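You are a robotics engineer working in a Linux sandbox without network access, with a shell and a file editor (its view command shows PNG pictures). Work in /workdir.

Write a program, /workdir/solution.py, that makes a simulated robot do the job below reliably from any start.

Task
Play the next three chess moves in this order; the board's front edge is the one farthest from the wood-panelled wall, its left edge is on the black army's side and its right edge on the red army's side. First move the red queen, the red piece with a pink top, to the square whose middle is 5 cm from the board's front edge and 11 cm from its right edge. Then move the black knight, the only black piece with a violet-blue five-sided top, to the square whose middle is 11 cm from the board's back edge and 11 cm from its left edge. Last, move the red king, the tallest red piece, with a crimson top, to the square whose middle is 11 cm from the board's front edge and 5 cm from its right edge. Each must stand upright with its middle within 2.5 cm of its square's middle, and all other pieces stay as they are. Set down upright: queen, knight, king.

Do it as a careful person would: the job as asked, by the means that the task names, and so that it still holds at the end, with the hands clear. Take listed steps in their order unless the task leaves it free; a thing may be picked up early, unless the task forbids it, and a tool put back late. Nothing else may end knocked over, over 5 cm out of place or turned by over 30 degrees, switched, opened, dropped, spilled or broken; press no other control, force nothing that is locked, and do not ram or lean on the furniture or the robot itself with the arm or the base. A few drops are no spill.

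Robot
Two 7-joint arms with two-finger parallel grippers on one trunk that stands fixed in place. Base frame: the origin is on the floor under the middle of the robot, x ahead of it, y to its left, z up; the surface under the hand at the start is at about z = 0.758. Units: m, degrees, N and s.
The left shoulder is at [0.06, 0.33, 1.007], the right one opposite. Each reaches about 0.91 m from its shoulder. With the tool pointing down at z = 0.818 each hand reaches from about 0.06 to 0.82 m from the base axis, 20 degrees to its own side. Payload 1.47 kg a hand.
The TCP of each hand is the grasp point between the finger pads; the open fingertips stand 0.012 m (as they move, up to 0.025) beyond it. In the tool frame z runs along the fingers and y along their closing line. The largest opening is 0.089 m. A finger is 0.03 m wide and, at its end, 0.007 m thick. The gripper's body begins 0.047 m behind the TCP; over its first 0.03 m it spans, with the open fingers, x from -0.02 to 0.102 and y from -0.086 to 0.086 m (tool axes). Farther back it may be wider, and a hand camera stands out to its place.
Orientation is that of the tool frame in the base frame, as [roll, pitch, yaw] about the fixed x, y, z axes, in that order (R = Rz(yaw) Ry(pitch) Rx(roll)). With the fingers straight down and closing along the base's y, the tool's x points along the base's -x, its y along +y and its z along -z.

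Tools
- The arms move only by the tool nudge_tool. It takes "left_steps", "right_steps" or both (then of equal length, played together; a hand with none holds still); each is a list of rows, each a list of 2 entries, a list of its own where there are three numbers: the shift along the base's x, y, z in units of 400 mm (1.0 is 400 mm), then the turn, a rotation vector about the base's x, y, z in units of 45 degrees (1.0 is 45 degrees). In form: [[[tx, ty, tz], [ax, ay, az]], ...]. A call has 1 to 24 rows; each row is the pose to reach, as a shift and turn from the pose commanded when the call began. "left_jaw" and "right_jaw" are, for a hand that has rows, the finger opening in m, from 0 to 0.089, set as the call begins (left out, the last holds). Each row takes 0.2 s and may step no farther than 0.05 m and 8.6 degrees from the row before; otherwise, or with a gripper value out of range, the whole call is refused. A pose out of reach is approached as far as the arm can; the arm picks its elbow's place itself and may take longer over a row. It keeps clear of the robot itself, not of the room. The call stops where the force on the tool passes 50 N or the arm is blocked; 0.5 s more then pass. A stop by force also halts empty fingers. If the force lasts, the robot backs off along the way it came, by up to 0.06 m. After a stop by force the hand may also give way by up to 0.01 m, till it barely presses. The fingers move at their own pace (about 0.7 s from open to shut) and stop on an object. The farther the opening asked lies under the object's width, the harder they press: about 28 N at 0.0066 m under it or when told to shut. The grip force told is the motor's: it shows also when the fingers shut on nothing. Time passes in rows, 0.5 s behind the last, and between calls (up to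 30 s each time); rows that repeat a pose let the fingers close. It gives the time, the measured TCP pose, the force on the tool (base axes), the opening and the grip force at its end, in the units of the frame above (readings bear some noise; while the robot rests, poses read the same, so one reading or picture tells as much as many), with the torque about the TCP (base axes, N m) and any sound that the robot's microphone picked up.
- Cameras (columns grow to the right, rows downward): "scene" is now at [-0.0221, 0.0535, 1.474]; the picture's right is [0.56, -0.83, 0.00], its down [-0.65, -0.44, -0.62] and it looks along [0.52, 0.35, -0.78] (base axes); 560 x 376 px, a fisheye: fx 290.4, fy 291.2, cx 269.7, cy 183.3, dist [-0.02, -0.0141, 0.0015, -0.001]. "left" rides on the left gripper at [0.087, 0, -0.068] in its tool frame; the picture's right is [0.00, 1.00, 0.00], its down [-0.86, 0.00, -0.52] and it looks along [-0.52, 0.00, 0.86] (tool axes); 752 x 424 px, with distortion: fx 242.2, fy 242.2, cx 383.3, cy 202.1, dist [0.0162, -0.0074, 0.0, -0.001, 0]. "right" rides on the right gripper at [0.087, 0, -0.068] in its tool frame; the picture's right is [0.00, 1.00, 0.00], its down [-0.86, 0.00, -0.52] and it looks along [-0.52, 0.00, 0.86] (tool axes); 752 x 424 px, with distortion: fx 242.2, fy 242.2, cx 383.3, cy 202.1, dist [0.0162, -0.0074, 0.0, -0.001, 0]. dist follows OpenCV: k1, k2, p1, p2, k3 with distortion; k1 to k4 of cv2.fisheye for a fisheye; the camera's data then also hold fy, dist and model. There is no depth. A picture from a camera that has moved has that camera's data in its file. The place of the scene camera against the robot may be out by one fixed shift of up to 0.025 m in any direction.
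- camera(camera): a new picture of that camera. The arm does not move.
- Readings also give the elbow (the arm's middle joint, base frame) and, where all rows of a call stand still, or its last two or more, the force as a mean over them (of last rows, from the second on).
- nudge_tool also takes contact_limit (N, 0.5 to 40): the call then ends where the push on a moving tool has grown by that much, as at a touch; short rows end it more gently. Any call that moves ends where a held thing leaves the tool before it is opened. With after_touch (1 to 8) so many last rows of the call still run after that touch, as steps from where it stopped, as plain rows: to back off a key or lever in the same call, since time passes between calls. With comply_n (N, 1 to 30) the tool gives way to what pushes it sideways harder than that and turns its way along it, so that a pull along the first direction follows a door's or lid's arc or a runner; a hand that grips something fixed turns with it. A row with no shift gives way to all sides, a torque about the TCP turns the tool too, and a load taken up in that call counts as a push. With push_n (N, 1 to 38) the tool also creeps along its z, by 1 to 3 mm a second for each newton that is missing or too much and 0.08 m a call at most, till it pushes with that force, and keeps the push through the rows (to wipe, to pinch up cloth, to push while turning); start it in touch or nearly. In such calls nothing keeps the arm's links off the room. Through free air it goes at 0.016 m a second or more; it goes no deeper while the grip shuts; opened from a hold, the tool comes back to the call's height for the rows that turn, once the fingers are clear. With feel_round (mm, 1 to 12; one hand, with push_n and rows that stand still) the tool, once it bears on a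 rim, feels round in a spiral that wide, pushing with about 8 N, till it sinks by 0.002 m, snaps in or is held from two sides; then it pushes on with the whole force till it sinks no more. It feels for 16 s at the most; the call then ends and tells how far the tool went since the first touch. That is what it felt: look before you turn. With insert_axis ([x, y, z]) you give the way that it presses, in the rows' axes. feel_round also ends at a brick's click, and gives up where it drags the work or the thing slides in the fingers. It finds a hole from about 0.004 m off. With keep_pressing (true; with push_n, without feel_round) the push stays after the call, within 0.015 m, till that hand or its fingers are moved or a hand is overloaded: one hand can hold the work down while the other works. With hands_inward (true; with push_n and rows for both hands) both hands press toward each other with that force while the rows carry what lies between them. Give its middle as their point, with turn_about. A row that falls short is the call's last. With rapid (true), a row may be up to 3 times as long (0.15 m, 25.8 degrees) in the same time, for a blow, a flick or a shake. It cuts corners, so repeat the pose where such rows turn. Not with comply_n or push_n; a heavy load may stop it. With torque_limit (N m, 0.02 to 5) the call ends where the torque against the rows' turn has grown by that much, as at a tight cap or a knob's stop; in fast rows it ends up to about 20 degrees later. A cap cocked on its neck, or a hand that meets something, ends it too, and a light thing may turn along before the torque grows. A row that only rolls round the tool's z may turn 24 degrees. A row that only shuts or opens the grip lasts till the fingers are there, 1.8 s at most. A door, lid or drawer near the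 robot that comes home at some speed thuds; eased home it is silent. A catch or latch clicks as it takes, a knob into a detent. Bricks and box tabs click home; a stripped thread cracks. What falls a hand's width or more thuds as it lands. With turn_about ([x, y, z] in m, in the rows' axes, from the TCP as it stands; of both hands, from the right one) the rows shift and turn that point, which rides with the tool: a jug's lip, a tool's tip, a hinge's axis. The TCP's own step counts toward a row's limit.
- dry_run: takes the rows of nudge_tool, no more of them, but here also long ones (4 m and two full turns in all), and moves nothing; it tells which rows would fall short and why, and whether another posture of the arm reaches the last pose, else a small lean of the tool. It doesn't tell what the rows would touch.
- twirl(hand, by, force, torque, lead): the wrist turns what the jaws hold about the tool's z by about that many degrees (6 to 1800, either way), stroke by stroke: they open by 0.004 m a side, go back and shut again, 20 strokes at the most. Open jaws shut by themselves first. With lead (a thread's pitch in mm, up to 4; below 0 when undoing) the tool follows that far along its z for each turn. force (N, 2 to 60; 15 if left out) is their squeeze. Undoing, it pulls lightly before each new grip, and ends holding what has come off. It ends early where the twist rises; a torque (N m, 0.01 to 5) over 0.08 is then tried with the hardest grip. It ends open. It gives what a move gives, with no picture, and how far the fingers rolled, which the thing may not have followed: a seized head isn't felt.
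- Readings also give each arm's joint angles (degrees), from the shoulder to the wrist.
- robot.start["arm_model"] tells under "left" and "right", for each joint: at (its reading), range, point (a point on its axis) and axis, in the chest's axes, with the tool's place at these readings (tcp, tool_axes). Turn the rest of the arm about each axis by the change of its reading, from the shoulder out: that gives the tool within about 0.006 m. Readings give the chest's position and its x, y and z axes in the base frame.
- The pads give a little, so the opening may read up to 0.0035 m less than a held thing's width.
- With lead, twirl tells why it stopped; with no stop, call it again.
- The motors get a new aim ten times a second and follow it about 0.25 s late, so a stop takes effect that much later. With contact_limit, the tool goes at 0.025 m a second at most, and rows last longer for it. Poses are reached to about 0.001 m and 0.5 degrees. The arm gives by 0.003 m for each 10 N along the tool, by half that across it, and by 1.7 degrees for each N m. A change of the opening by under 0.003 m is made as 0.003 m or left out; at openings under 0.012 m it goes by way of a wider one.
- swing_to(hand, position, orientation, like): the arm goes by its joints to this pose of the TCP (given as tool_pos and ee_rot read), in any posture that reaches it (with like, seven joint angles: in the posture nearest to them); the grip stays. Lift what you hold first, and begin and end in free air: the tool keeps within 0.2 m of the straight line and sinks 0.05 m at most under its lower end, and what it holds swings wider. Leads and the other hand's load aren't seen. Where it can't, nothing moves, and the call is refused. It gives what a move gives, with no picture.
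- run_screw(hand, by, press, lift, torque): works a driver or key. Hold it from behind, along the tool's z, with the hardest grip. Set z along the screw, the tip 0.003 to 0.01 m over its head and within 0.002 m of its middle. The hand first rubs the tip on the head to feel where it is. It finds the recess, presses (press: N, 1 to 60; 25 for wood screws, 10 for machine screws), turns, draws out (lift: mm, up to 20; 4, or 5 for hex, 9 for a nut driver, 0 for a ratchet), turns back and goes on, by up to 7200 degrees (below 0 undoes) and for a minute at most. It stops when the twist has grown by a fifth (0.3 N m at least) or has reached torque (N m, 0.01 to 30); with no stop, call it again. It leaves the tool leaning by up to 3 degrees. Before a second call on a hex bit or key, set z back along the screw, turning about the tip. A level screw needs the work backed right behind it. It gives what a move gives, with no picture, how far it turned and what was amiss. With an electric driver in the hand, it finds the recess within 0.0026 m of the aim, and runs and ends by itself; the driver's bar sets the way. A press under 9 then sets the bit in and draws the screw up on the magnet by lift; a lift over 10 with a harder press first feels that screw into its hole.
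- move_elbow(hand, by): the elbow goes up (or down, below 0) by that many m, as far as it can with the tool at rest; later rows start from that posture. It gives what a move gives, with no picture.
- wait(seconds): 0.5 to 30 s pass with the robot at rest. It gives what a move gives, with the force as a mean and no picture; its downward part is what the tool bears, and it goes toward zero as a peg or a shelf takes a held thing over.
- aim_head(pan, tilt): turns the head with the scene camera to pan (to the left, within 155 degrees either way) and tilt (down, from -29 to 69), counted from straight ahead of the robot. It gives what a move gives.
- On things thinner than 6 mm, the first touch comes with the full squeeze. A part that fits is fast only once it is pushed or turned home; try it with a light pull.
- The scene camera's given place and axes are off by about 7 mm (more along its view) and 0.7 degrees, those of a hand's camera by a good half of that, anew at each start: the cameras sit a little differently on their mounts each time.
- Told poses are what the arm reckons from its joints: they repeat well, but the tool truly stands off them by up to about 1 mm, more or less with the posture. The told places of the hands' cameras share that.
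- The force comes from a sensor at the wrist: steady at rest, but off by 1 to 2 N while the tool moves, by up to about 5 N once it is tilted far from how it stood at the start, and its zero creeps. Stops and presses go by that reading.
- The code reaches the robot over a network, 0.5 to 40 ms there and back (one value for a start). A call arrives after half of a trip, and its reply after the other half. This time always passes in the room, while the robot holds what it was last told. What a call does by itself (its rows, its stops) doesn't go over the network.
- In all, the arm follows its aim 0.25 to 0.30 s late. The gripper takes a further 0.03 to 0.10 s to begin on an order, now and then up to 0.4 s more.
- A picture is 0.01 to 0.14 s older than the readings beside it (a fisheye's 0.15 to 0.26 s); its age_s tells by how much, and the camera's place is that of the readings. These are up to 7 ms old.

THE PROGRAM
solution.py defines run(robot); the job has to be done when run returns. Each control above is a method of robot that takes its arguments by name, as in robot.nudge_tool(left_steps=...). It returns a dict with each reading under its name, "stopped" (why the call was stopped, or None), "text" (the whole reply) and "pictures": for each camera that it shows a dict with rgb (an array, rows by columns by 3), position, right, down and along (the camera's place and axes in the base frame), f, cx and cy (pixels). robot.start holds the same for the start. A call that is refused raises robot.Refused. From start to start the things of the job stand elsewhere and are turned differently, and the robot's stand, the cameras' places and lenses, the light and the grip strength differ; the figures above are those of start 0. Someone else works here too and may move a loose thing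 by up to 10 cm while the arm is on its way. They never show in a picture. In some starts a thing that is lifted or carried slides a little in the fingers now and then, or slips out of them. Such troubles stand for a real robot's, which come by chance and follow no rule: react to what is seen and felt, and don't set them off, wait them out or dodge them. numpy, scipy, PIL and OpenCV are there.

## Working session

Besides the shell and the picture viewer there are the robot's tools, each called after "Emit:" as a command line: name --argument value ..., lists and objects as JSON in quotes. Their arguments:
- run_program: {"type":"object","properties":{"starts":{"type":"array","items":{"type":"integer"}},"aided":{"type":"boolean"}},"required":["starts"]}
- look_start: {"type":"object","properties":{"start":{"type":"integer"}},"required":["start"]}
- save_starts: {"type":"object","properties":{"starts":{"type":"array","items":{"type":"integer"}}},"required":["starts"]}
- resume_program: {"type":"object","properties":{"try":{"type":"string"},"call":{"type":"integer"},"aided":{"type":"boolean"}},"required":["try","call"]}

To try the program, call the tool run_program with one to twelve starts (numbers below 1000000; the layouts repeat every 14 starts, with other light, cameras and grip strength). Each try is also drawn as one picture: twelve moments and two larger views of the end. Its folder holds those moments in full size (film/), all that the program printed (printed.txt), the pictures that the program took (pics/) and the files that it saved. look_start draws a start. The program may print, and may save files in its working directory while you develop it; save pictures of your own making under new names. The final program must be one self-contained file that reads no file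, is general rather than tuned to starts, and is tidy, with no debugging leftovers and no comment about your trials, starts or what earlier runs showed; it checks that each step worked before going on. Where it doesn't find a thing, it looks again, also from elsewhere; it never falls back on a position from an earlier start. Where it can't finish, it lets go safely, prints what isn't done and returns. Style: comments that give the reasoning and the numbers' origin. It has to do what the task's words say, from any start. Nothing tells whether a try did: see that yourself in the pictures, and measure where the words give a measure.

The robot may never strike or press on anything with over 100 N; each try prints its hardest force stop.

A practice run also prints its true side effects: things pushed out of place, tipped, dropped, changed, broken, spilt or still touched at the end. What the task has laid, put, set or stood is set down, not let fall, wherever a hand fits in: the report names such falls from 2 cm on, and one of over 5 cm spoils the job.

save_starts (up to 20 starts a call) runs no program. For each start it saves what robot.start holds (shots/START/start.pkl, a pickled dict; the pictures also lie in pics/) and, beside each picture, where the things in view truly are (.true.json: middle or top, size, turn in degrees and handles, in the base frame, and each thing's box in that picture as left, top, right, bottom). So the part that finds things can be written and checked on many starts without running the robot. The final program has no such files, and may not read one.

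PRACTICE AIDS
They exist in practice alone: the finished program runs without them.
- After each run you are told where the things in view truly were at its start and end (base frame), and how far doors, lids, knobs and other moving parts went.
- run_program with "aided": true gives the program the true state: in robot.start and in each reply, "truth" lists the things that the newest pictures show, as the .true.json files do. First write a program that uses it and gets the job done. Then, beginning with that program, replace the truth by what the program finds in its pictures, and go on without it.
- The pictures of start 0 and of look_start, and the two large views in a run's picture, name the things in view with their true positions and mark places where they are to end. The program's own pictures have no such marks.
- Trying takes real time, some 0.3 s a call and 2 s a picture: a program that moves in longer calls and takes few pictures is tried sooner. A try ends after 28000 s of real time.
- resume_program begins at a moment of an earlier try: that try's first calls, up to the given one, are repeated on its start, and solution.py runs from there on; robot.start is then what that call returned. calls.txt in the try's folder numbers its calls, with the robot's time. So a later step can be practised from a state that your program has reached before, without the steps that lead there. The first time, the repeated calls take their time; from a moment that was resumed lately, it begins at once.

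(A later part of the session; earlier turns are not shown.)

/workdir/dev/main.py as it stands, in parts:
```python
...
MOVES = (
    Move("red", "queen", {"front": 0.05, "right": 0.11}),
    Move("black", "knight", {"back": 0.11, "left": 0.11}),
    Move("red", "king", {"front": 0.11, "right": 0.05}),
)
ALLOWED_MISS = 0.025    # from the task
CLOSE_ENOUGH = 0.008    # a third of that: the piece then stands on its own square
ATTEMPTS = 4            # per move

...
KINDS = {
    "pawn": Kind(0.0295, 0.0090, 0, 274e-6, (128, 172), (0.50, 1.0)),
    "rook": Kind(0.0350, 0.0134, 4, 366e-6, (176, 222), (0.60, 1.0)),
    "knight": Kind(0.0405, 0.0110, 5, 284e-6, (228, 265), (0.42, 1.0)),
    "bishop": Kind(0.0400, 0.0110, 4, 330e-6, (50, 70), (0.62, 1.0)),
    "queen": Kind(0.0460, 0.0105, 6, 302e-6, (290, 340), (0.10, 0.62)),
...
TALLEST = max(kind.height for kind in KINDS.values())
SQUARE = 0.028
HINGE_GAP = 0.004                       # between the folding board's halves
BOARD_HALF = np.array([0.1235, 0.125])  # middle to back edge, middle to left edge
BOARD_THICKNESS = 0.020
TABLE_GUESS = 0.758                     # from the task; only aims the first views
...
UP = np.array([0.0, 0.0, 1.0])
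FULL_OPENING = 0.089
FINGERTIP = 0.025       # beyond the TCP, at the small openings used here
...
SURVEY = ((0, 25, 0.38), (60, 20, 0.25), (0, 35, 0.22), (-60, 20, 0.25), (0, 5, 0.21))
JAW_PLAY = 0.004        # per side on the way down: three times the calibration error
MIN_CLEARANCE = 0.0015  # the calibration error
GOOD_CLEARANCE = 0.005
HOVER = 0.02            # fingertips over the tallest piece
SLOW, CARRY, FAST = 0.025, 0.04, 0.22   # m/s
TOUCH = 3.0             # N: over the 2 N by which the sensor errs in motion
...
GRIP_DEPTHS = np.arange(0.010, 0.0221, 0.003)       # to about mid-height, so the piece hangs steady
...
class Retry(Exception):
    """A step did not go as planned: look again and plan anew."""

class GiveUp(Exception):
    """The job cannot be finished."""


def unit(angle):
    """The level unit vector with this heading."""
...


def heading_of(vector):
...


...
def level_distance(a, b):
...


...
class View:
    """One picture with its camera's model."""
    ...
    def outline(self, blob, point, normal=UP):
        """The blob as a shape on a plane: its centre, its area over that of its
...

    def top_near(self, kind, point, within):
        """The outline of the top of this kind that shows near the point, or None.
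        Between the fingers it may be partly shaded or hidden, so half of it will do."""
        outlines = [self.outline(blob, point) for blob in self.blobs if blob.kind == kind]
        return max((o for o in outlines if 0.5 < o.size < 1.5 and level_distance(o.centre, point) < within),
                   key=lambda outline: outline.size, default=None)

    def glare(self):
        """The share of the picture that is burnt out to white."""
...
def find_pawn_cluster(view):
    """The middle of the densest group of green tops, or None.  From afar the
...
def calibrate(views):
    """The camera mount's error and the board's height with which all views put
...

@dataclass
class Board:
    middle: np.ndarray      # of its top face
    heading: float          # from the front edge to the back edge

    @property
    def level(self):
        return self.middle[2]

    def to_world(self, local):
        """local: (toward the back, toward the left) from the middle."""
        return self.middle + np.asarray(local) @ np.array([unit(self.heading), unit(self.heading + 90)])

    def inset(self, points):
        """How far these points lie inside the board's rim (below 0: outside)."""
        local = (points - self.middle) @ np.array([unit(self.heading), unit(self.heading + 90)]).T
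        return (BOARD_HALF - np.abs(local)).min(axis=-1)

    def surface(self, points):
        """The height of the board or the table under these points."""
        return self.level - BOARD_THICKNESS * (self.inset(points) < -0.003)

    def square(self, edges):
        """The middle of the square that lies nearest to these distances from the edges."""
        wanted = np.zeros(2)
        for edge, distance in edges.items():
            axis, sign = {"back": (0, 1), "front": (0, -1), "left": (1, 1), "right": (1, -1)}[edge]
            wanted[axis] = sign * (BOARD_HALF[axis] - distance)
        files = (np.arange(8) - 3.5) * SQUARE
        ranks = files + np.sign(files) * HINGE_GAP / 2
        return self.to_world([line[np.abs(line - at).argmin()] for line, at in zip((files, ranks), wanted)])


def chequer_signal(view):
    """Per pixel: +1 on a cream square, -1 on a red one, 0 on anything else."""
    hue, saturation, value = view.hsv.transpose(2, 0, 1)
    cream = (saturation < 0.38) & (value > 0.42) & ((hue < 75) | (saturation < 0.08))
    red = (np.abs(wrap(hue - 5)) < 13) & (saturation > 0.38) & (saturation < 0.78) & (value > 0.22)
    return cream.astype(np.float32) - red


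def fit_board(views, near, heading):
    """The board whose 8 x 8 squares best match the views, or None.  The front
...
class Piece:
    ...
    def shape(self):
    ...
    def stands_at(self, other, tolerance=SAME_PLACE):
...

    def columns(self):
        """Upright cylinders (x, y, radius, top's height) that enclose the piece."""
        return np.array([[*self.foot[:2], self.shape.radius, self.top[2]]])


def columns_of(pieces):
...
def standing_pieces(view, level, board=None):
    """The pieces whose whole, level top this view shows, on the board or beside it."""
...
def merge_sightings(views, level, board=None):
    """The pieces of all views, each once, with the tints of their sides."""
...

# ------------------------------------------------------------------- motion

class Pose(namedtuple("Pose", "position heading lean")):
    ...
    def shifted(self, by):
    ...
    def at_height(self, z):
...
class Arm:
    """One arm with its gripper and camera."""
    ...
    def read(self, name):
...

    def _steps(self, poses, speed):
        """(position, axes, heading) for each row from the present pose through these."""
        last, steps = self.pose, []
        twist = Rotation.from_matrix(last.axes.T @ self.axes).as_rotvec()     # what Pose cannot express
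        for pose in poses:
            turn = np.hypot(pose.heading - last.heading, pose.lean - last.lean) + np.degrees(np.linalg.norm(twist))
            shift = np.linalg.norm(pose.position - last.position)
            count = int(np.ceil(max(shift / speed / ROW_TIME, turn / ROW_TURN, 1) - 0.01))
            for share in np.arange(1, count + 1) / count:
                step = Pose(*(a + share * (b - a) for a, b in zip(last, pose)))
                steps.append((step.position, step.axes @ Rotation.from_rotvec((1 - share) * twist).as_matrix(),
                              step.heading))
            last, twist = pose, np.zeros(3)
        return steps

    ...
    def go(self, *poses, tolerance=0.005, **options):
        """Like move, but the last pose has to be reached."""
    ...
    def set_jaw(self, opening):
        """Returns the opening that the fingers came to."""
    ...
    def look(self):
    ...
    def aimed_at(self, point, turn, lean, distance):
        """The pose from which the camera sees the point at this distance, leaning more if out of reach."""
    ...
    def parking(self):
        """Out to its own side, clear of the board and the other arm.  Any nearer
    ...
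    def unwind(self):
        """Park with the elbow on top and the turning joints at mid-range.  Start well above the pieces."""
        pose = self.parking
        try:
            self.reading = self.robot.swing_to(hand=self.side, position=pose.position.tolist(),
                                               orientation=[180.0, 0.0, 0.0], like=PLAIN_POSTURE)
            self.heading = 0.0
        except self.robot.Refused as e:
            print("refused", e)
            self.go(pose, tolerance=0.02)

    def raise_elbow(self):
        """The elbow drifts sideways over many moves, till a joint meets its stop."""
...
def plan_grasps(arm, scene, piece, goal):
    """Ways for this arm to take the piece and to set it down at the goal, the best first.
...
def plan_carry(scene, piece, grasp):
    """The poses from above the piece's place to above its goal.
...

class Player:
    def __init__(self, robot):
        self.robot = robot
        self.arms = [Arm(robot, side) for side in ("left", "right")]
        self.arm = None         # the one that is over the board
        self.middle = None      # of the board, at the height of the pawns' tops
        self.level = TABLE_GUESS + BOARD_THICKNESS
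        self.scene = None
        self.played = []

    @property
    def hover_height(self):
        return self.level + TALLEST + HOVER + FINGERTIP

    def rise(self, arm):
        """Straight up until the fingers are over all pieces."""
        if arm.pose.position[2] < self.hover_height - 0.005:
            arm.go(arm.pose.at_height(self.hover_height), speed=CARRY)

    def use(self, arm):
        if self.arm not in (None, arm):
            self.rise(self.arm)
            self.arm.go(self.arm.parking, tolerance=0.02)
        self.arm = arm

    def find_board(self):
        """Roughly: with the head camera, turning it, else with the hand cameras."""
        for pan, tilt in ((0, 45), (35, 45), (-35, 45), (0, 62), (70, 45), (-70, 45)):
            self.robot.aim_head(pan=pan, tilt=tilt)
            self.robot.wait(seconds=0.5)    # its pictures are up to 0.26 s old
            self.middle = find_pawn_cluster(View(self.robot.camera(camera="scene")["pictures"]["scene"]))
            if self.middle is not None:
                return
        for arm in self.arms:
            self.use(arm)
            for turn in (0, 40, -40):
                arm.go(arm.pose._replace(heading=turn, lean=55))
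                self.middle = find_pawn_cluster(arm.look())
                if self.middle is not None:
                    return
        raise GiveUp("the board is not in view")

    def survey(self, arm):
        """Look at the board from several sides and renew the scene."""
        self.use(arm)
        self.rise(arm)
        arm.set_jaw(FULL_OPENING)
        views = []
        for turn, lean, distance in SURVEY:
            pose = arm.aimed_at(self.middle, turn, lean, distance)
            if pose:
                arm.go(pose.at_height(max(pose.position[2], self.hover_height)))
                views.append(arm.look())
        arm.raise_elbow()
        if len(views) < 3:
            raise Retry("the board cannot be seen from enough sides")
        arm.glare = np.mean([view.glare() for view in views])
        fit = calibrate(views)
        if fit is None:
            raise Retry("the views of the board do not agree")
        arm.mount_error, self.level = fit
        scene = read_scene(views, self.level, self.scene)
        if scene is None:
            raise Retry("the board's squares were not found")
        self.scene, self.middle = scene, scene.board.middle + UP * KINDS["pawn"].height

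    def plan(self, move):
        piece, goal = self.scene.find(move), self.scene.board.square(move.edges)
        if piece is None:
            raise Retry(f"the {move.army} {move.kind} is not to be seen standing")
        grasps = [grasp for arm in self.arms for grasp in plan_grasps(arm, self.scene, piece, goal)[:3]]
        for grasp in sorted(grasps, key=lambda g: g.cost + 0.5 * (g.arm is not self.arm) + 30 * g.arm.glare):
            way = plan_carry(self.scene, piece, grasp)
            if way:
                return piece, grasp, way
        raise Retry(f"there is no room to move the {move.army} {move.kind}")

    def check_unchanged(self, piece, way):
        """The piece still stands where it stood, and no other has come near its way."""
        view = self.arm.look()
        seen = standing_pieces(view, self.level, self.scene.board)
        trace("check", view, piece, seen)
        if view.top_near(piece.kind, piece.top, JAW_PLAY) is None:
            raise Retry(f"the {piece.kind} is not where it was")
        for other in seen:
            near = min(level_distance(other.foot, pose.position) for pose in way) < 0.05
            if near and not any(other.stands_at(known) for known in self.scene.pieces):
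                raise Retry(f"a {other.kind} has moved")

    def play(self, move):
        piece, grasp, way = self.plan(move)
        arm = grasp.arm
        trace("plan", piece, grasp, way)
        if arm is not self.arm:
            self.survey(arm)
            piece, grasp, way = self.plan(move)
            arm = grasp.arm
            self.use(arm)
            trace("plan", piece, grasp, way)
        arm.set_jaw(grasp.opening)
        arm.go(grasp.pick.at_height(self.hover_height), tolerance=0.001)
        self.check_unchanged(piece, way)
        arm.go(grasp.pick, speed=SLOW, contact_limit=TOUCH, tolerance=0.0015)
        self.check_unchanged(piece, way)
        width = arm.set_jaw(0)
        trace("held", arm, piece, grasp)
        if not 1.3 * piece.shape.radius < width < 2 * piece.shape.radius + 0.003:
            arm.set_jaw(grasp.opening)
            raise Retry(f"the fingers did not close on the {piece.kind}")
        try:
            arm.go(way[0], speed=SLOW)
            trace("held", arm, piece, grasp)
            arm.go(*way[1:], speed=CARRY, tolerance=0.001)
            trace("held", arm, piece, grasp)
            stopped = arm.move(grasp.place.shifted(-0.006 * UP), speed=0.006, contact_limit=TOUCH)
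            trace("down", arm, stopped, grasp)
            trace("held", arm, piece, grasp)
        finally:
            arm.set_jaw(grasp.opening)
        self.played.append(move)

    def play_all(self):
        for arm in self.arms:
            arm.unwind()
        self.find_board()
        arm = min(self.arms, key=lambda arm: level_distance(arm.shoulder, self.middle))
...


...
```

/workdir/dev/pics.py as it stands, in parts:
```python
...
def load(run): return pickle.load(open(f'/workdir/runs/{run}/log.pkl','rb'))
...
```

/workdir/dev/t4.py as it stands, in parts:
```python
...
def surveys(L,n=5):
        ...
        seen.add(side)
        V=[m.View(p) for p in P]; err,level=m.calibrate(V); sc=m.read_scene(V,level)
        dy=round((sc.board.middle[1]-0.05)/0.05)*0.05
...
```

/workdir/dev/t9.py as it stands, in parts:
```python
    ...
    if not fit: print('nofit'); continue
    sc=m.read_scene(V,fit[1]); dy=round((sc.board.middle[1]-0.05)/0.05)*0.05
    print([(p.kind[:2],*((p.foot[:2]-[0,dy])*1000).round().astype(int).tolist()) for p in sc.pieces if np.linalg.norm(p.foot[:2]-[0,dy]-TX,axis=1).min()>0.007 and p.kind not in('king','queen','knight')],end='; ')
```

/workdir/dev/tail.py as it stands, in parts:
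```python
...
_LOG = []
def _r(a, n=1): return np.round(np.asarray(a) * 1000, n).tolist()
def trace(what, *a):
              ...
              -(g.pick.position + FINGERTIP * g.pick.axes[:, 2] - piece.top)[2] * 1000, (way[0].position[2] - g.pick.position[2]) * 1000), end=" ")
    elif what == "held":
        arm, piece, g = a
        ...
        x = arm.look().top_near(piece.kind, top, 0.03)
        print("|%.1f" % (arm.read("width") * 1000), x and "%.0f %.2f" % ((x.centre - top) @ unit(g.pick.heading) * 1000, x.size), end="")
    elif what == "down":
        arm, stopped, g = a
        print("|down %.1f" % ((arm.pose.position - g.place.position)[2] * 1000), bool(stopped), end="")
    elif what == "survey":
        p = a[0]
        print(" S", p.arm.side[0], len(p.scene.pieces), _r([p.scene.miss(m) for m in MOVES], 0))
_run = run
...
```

```bash
cd /workdir; python3 - <<'E'
s=open('dev/main.py').read()

# --- pieces / scene
s=s.replace('''    @property
    def redness(self):
        """About 0.15 for a black piece, 0.4 to 1 for a red one; nan if its side is unseen."""
        return np.average([t for t, _ in self.tints], weights=[w for _, w in self.tints]) if self.tints else np.nan

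    @property
    def army(self):
        return "red" if self.redness > 0.3 else "black" if self.redness <= 0.3 else None

''','''    @property
    def redness(self):
        """Near 0.1 for a black piece and 0.8 for a red one, less so in a crowd."""
        tints, weights = np.array(self.tints + [(UNDECIDED, 0.01)]).T
        return np.average(tints, weights=weights)

''')
s=s.replace("SQUARE = 0.028\n","UNDECIDED = 0.45                        # the redness halfway between the armies\nSQUARE = 0.028\n")
a=s.index('@dataclass\nclass Scene'); b=s.index('# ------------------------------------------------------------------- motion')
s=s[:a]+'''@dataclass
class Scene:
    board: Board
    pieces: list
    movers: dict = field(default_factory=dict)      # by move: its piece, if seen standing
    namesakes: dict = field(default_factory=dict)   # by move: the other pieces with such a top

    def recognise(self, move, earlier):
        """Pick out the move's piece.  At first it is the one of its kind that
        looks most like its army and stands most to that army's side.  A black
        piece amid red squares mirrors them, so from then on it is the one that
        does not stand where its namesakes stood."""
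        def likeness(piece):
            leftward = (piece.foot - self.board.middle) @ unit(self.board.heading + 90) / BOARD_HALF[1]
            return (piece.redness - UNDECIDED - 0.2 * leftward) * (1 if move.army == "red" else -1)

        alike = [piece for piece in self.pieces if piece.kind == move.kind and len(piece.seen_in) > 1]
        known = earlier.namesakes[move] if earlier else []
        left = [piece for piece in alike if not any(piece.stands_at(other) for other in known)]
        best = max(left, key=likeness, default=None)
        self.namesakes[move] = known
        if best and (likeness(best) > 0 or 0 < len(known) == len(alike) - 1):
            self.movers[move] = best
            self.namesakes[move] = [piece for piece in alike if piece is not best]

    def obstacles(self, but):
        return columns_of([piece for piece in self.pieces if piece is not but])

    def free_spots(self, piece, around, within):
        """Places on the squares where this piece would stand clear of the others, the nearest first."""
        steps = np.arange(-30, 31) * max(within / 30, 0.002)
        spots = around + np.array([[x, y, 0] for x in steps for y in steps if np.hypot(x, y) <= within])
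        others = self.obstacles(piece)
        room = (level_distance(spots[:, None], others) - others[:, 2]).min(axis=1) - piece.shape.radius
        spots = spots[(room > GOOD_CLEARANCE) & (self.board.inset(spots) > SQUARE / 2)]
        return spots[level_distance(spots, around).argsort()]


def read_scene(views, level, earlier):
    """The board and its pieces from calibrated views, or None."""
    if earlier:
        near, heading = earlier.board.middle, earlier.board.heading
    else:
        pieces = merge_sightings(views, level)
        red = [piece.foot for piece in pieces if piece.redness > UNDECIDED]
        black = [piece.foot for piece in pieces if piece.redness < UNDECIDED]
        if min(len(red), len(black)) < 3:
            return None
        # The black army is on the left, so for a player at the front edge the
        # back lies a right angle clockwise of the way from red to black.
        red, black = np.median(red, axis=0), np.median(black, axis=0)
        near, heading = (red + black) / 2, heading_of(black - red) - 90
    board = fit_board(views, np.r_[near[:2], level], heading)
    if board is None:
        return None
    scene = Scene(board, merge_sightings(views, level, board))
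    for move in MOVES:
        scene.recognise(move, earlier)
    return scene


'''+s[b:]
s=s.replace('''            print("refused", e)
''','').replace("except self.robot.Refused as e:","except self.robot.Refused:")

a=s.index('class Player:')
s=s[:a]+'''class Player:
    def __init__(self, robot):
        self.robot = robot
        self.arms = [Arm(robot, side) for side in ("left", "right")]
        self.arm = None         # the one that is over the board
        self.middle = None      # of the board, at the height of the pawns' tops
        self.level = TABLE_GUESS + BOARD_THICKNESS
        self.scene = None
        self.aims = {}          # by move that was played: how far from its square's middle it was meant to land
        self.failed = []        # grasps that came to nothing

    @property
    def hover_height(self):
        return self.level + TALLEST + HOVER + FINGERTIP

    def use(self, arm):
        """Get the fingers out from among the pieces, and make way for this arm (None: for no arm)."""
        if self.arm and self.arm.pose.position[2] < self.hover_height - 0.005:
            self.arm.go(self.arm.pose.at_height(self.hover_height), speed=2 * SLOW)
        if self.arm not in (None, arm):
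            self.arm.go(self.arm.parking, tolerance=0.02)
        self.arm = arm

    def other_arm(self):
        return next(arm for arm in self.arms if arm is not self.arm)

    # Looking

    def find_board(self):
        """Roughly: with the head camera, turning it, else with the hand cameras."""
        for pan, tilt in ((0, 45), (35, 45), (-35, 45), (0, 62), (70, 45), (-70, 45)):
            self.robot.aim_head(pan=pan, tilt=tilt)
            self.robot.wait(seconds=0.5)    # its pictures are up to 0.26 s old
            self.middle = find_pawn_cluster(View(self.robot.camera(camera="scene")["pictures"]["scene"]))
            if self.middle is not None:
                return
        for arm in self.arms:
            self.use(arm)
            for turn in (0, 40, -40):
                arm.go(arm.parking._replace(heading=turn, lean=35))
                self.middle = find_pawn_cluster(arm.look())
                if self.middle is not None:
                    return
        raise GiveUp("the board is not in view")

    def survey(self, arm):
        """Look at the board from several sides and renew the scene."""
        self.use(arm)
        arm.set_jaw(FULL_OPENING)
        views = []
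        for turn, lean, distance in SURVEY:
            pose = arm.aimed_at(self.middle, turn, lean, distance)
            if pose:
                arm.go(pose.at_height(max(pose.position[2], self.hover_height)), tolerance=0.03)
                views.append(arm.look())
        arm.raise_elbow()
        fit = len(views) > 2 and calibrate(views)
        scene = fit and read_scene(views, fit[1], self.scene)
        if not scene:
            raise Unseen(f"the {arm.side} camera does not show the board well")
        arm.glare = np.mean([view.glare() for view in views])
        arm.mount_error, self.level = fit
        self.scene, self.middle = scene, scene.board.middle + UP * KINDS["pawn"].height

    def confirm(self, piece, way):
        """Check in a close picture that the piece still stands where it stood and
        that no other has come near its way.  Returns the small level shift by which
        this picture, the more exact one, places it."""
        view = self.arm.look()
        top = view.top_near(piece.kind, piece.top, JAW_PLAY)
        if top is None:
            raise Retry(f"the {piece.kind} is not where it was")
        for other in standing_pieces(view, self.level, self.scene.board):
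            near = min(level_distance(other.foot, pose.position) for pose in way) < 0.045     # a finger's sweep
            if near and not any(other.stands_at(known) for known in self.scene.pieces):
                raise Retry(f"a {other.kind} has been moved")
        return top.centre - piece.top

    def sag(self, piece, pick, gripped):
        """How far the piece has slid down since it was gripped.  The camera looks
        at its top aslant, so a top that sinks seems to creep toward the camera."""
        view = self.arm.look()
        carried = self.arm.pose.position - pick.position
        top = view.top_near(piece.kind, gripped + carried, 0.03, least=0.3)
        trace("held", self.arm, top and (top.centre - gripped - carried) @ unit(pick.heading), top)
        if top is None or not piece.fits(self.arm.read("width")):
            raise Retry(f"the {piece.kind} has slipped")
        sight = view.position - top.centre
        return (top.centre - gripped - carried) @ unit(pick.heading) * sight[2] / (sight @ unit(pick.heading))

    # Moving a piece

    def plan(self, piece, spots):
        """The grasp and the way for the first of these spots that the piece can be brought to."""
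        def cost(grasp):
            repeats = sum(grasp.arm is failed.arm and abs(grasp.pick.heading - failed.pick.heading) < 20
                          and level_distance(grasp.pick.position, failed.pick.position) < 0.015
                          for failed in self.failed)
            # Changing hands is some trouble; a camera that burns out pale tops (a fifth of its picture) is more.
            return grasp.cost + 0.5 * (grasp.arm is not self.arm) + 30 * grasp.arm.glare + 2 * repeats

        for spot in spots:
            grasps = [grasp for arm in self.arms for grasp in plan_grasps(arm, self.scene, piece, spot)]
            for grasp in sorted(grasps, key=cost)[:6]:
                way = grasp.arm.accepts(grasp.pick, grasp.place) and plan_carry(self.scene, piece, grasp)
                if way:
                    return grasp, way
        return None

    def transfer(self, piece, grasp, way):
        """Take the piece, lead it along the way and set it down."""
        arm = grasp.arm
        trace("plan", piece, grasp, way)
        self.failed.append(grasp)       # till it has worked
        self.use(arm)
        arm.set_jaw(grasp.opening)
        arm.go(grasp.pick.at_height(self.hover_height), tolerance=0.001)
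        shift = self.confirm(piece, way)
        pick = grasp.pick.shifted(shift)
        arm.go(pick.at_height(self.hover_height), pick, speed=SLOW, contact_limit=TOUCH, tolerance=0.0015)
        gripped = piece.top + self.confirm(piece, way)
        trace("shift", shift, gripped - piece.top)
        try:
            if not piece.fits(arm.set_jaw(0)):
                raise Retry(f"the fingers did not close on the {piece.kind}")
            # The shift holds for the piece and its neighbours, not for the goal.
            way = [pose.shifted(shift * share) for pose, share in zip(way, np.linspace(1, 0, len(way)))]
            sag = 0.0
            for leg in [way[:1]] + [way[start:start + LEG] for start in range(1, len(way), LEG)]:
                arm.go(*[pose.shifted(UP * sag) for pose in leg], speed=SLOW, tolerance=0.002)
                sag = np.clip(self.sag(piece, pick, gripped), 0, max(GRIP_DEPTHS))
            # It should meet the board at the planned height; 6 mm more allow for a slide upward.
            if not arm.move(grasp.place.shifted(-0.006 * UP), speed=CREEP, contact_limit=TOUCH):
                raise Retry(f"the {piece.kind} was not felt to touch the board")
            trace("down", arm, True, grasp)
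        finally:
            arm.set_jaw(grasp.opening)
        self.failed.pop()

    def play(self, move):
        """One step toward this move: the move itself if it can be made, else one that makes room for it."""
        scene, piece = self.scene, self.scene.movers.get(move)
        if piece is None:
            raise Unseen(f"the {move.army} {move.kind} is not to be seen standing")
        goal = scene.board.square(move.edges)
        # If the square's middle is taken, the piece goes as near to it as there is room.
        spots = scene.free_spots(piece, goal, ALLOWED_MISS - GOOD_CLEARANCE)
        plan = self.plan(piece, spots[::max(len(spots) // 4, 1)])
        if plan is None:
            raise Retry(f"there is no room to move the {move.army} {move.kind}")
        grasp, way = plan
        if grasp.arm.mount_error is None:
            self.use(grasp.arm)     # its camera has to be calibrated first, by the next survey
            return
        self.transfer(piece, grasp, way)
        self.aims[move] = level_distance(piece.foot + grasp.place.position - grasp.pick.position, goal)

    def is_done(self, move):
        piece = self.scene and self.scene.movers.get(move)
        if not piece or move not in self.aims:
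            return False
        miss = level_distance(piece.foot, self.scene.board.square(move.edges))
        return miss < min(self.aims[move] + CLOSE_ENOUGH, ALLOWED_MISS - MIN_CLEARANCE)

    def play_all(self):
        for arm in self.arms:
            arm.unwind()
        self.find_board()
        arm = min(self.arms, key=lambda arm: level_distance(arm.shoulder, self.middle))
        for _ in range(ATTEMPTS * len(MOVES)):
            try:
                self.survey(arm)
                trace("survey", self)
                move = next((move for move in MOVES if not self.is_done(move)), None)
                if move is None:
                    return
                self.play(move)
                arm = self.arm
            except Retry as reason:
                print(f"Looking again: {reason}.")
                arm = self.other_arm() if isinstance(reason, Unseen) else self.arm
        raise GiveUp("too many attempts")


def run(robot):
    player = Player(robot)
    try:
        player.play_all()
    except GiveUp as reason:
        print(f"Not done: {reason}")
    player.use(None)
'''
s=s.replace('''class GiveUp(Exception):''','''class Unseen(Retry):
    """Something was not found: look again from elsewhere."""


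class GiveUp(Exception):''')
s=s.replace('''    def top_near(self, kind, point, within):
        """The outline of the top of this kind that shows near the point, or None.
        Between the fingers it may be partly shaded or hidden, so half of it will do."""
        outlines = [self.outline(blob, point) for blob in self.blobs if blob.kind == kind]
        return max((o for o in outlines if 0.5 < o.size < 1.5 and''','''    def top_near(self, kind, point, within, least=0.5):
        """The outline of the top of this kind that shows near the point, or None.
        Between the fingers it may be partly hidden, or mirrored in their pads."""
        outlines = [self.outline(blob, point) for blob in self.blobs if blob.kind == kind]
        return max((o for o in outlines if least < o.size < 1.7 and''')
s=s.replace('''    def columns(self):
        """Upright''','''    def fits(self, opening):
        """Could fingers this far apart be holding it?  Its flats are 0.87 of its
        corners apart at the least, and the pads give by up to 3.5 mm."""
        return 2 * 0.87 * self.shape.radius - 0.004 < opening < 2 * self.shape.radius + 0.002

    def columns(self):
        """Upright''')
s=s.replace('''    def _steps(self, poses, speed):''','''    def accepts(self, *poses):
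        """Does the robot itself expect to reach these poses?"""
        return True

    def _steps(self, poses, speed):''')
s=s.replace("SLOW, CARRY, FAST = 0.025, 0.04, 0.22   # m/s","CREEP, SLOW, FAST = 0.006, 0.025, 0.22  # m/s: to a touch, among the pieces, above them\nLEG = 7                 # cells of a way between two looks at the held piece, about 35 mm")
s=s.replace("ATTEMPTS = 4 ","ATTEMPTS = 3 ")
open('dev/main.py','w').write(s)

t=open('dev/tail.py').read()
a=t.index('    elif what == "held"'); b=t.index('    elif what == "down"')
t=t[:a]+'''    elif what == "shift":
        print("sh", _r(a[0][:2], 0), _r(a[1][:2], 0), end="")
    elif what == "held":
        arm, off, top = a
        print("|%.1f" % (arm.read("width") * 1000), top and "%.0f" % (off * 1000), end="")
'''+t[b:]
t=t.replace('''_r([p.scene.miss(m) for m in MOVES], 0))''','''[m in p.scene.movers and round(1000 * level_distance(p.scene.movers[m].foot, p.scene.board.square(m.edges))) for m in MOVES])''')
t=t.replace('''), bool(stopped), end="")''','''), end="")''')
t=t.replace("def _r(a, n=1): return np.round(np.asarray(a) * 1000, n).tolist()","def _r(a, n=0): return ','.join('%.0f' % (x * 1000) for x in a)")
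open('dev/tail.py','w').write(t)
E
sed -i 's/m.read_scene(V,level)/m.read_scene(V,level,None)/; s/m.read_scene(V,fit\[1\])/m.read_scene(V,fit[1],None)/' dev/t*.py
cat > dev/t6.py <<'E'
import sys; sys.path.insert(0,'/workdir/dev')
from t4 import *
for run in sorted(sum([glob.glob('runs/'+a+'*') for a in sys.argv[1:]],[])):
    L=load(os.path.basename(run)); print(run[5:],end=' '); sc=None
    for k,(side,P) in enumerate(surveys(L)):
        if k>5: break
        V=[m.View(p) for p in P]; err,level=m.calibrate(V); sc=m.read_scene(V,level,sc)
        print(side[0],'/'.join(str(mv in sc.movers and round(1000*m.level_distance(sc.movers[mv].foot,sc.board.square(mv.edges)))) for mv in m.MOVES),end=' ')
    print()
E
python3 dev/t6.py 011 010_start1; cat dev/main.py dev/tail.py > solution.py
```

```text
010_start10 Traceback (most recent call last):
  File "/workdir/dev/t6.py", line 7, in <module>
    V=[m.View(p) for p in P]; err,level=m.calibrate(V); sc=m.read_scene(V,level,sc)
                                                           ~~~~~~~~~~~~^^^^^^^^^^^^
  File "/workdir/dev/main.py", line 537, in read_scene
    scene.recognise(move, earlier)
    ~~~~~~~~~~~~~~~^^^^^^^^^^^^^^^
  File "/workdir/dev/main.py", line 500, in recognise
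    self.namesakes[move] = known
    ~~~~~~~~~~~~~~^^^^^^
TypeError: unhashable type: 'dict'
```

```bash
cd /workdir; python3 - <<'E'
s=open('dev/main.py').read()
s=s.replace('{"front": 0.05, "right": 0.11}','(("front", 0.05), ("right", 0.11))').replace('{"back": 0.11, "left": 0.11}','(("back", 0.11), ("left", 0.11))').replace('{"front": 0.11, "right": 0.05}','(("front", 0.11), ("right", 0.05))').replace("in edges.items():","in edges:")
open('dev/main.py','w').write(s)
E
python3 dev/t6.py 011 010_start1; cat dev/main.py dev/tail.py > solution.py
```

```text
010_start10 r 121/66/30 r 1/66/29 r 1/1/29 r 1/1/0 
010_start11 l 119/65/27 r 122/67/30 r 1/67/30 l 1/65/27 l 1/1/27 r 1/1/30 
010_start12 r 120/65/28 r 3/65/28 l 2/67/31 l 1/0/31 r 3/0/28 r 3/0/1 
010_start13 l 122/66/30 r 121/66/29 r 1/66/29 l 1/66/29 l 1/1/29 r 1/1/29 
011_start14 l 121/66/29 r 121/66/30 r 1/66/30 l 1/66/28 l 1/0/28 l 1/0/28 
011_start15 r 121/66/29 r 1/66/29 r 1/0/30 r 1/1/30 r 1/0/30 r 1/0/30 
011_start16 l 121/66/28 r 122/66/30 r 0/66/30 l 1/66/29 l 1/0/29 l 1/0/29 
011_start5 r 121/66/29 r 1/66/29 l 2/66/28 r 1/1/30 r 0/1/29 r 1/1/29 
```

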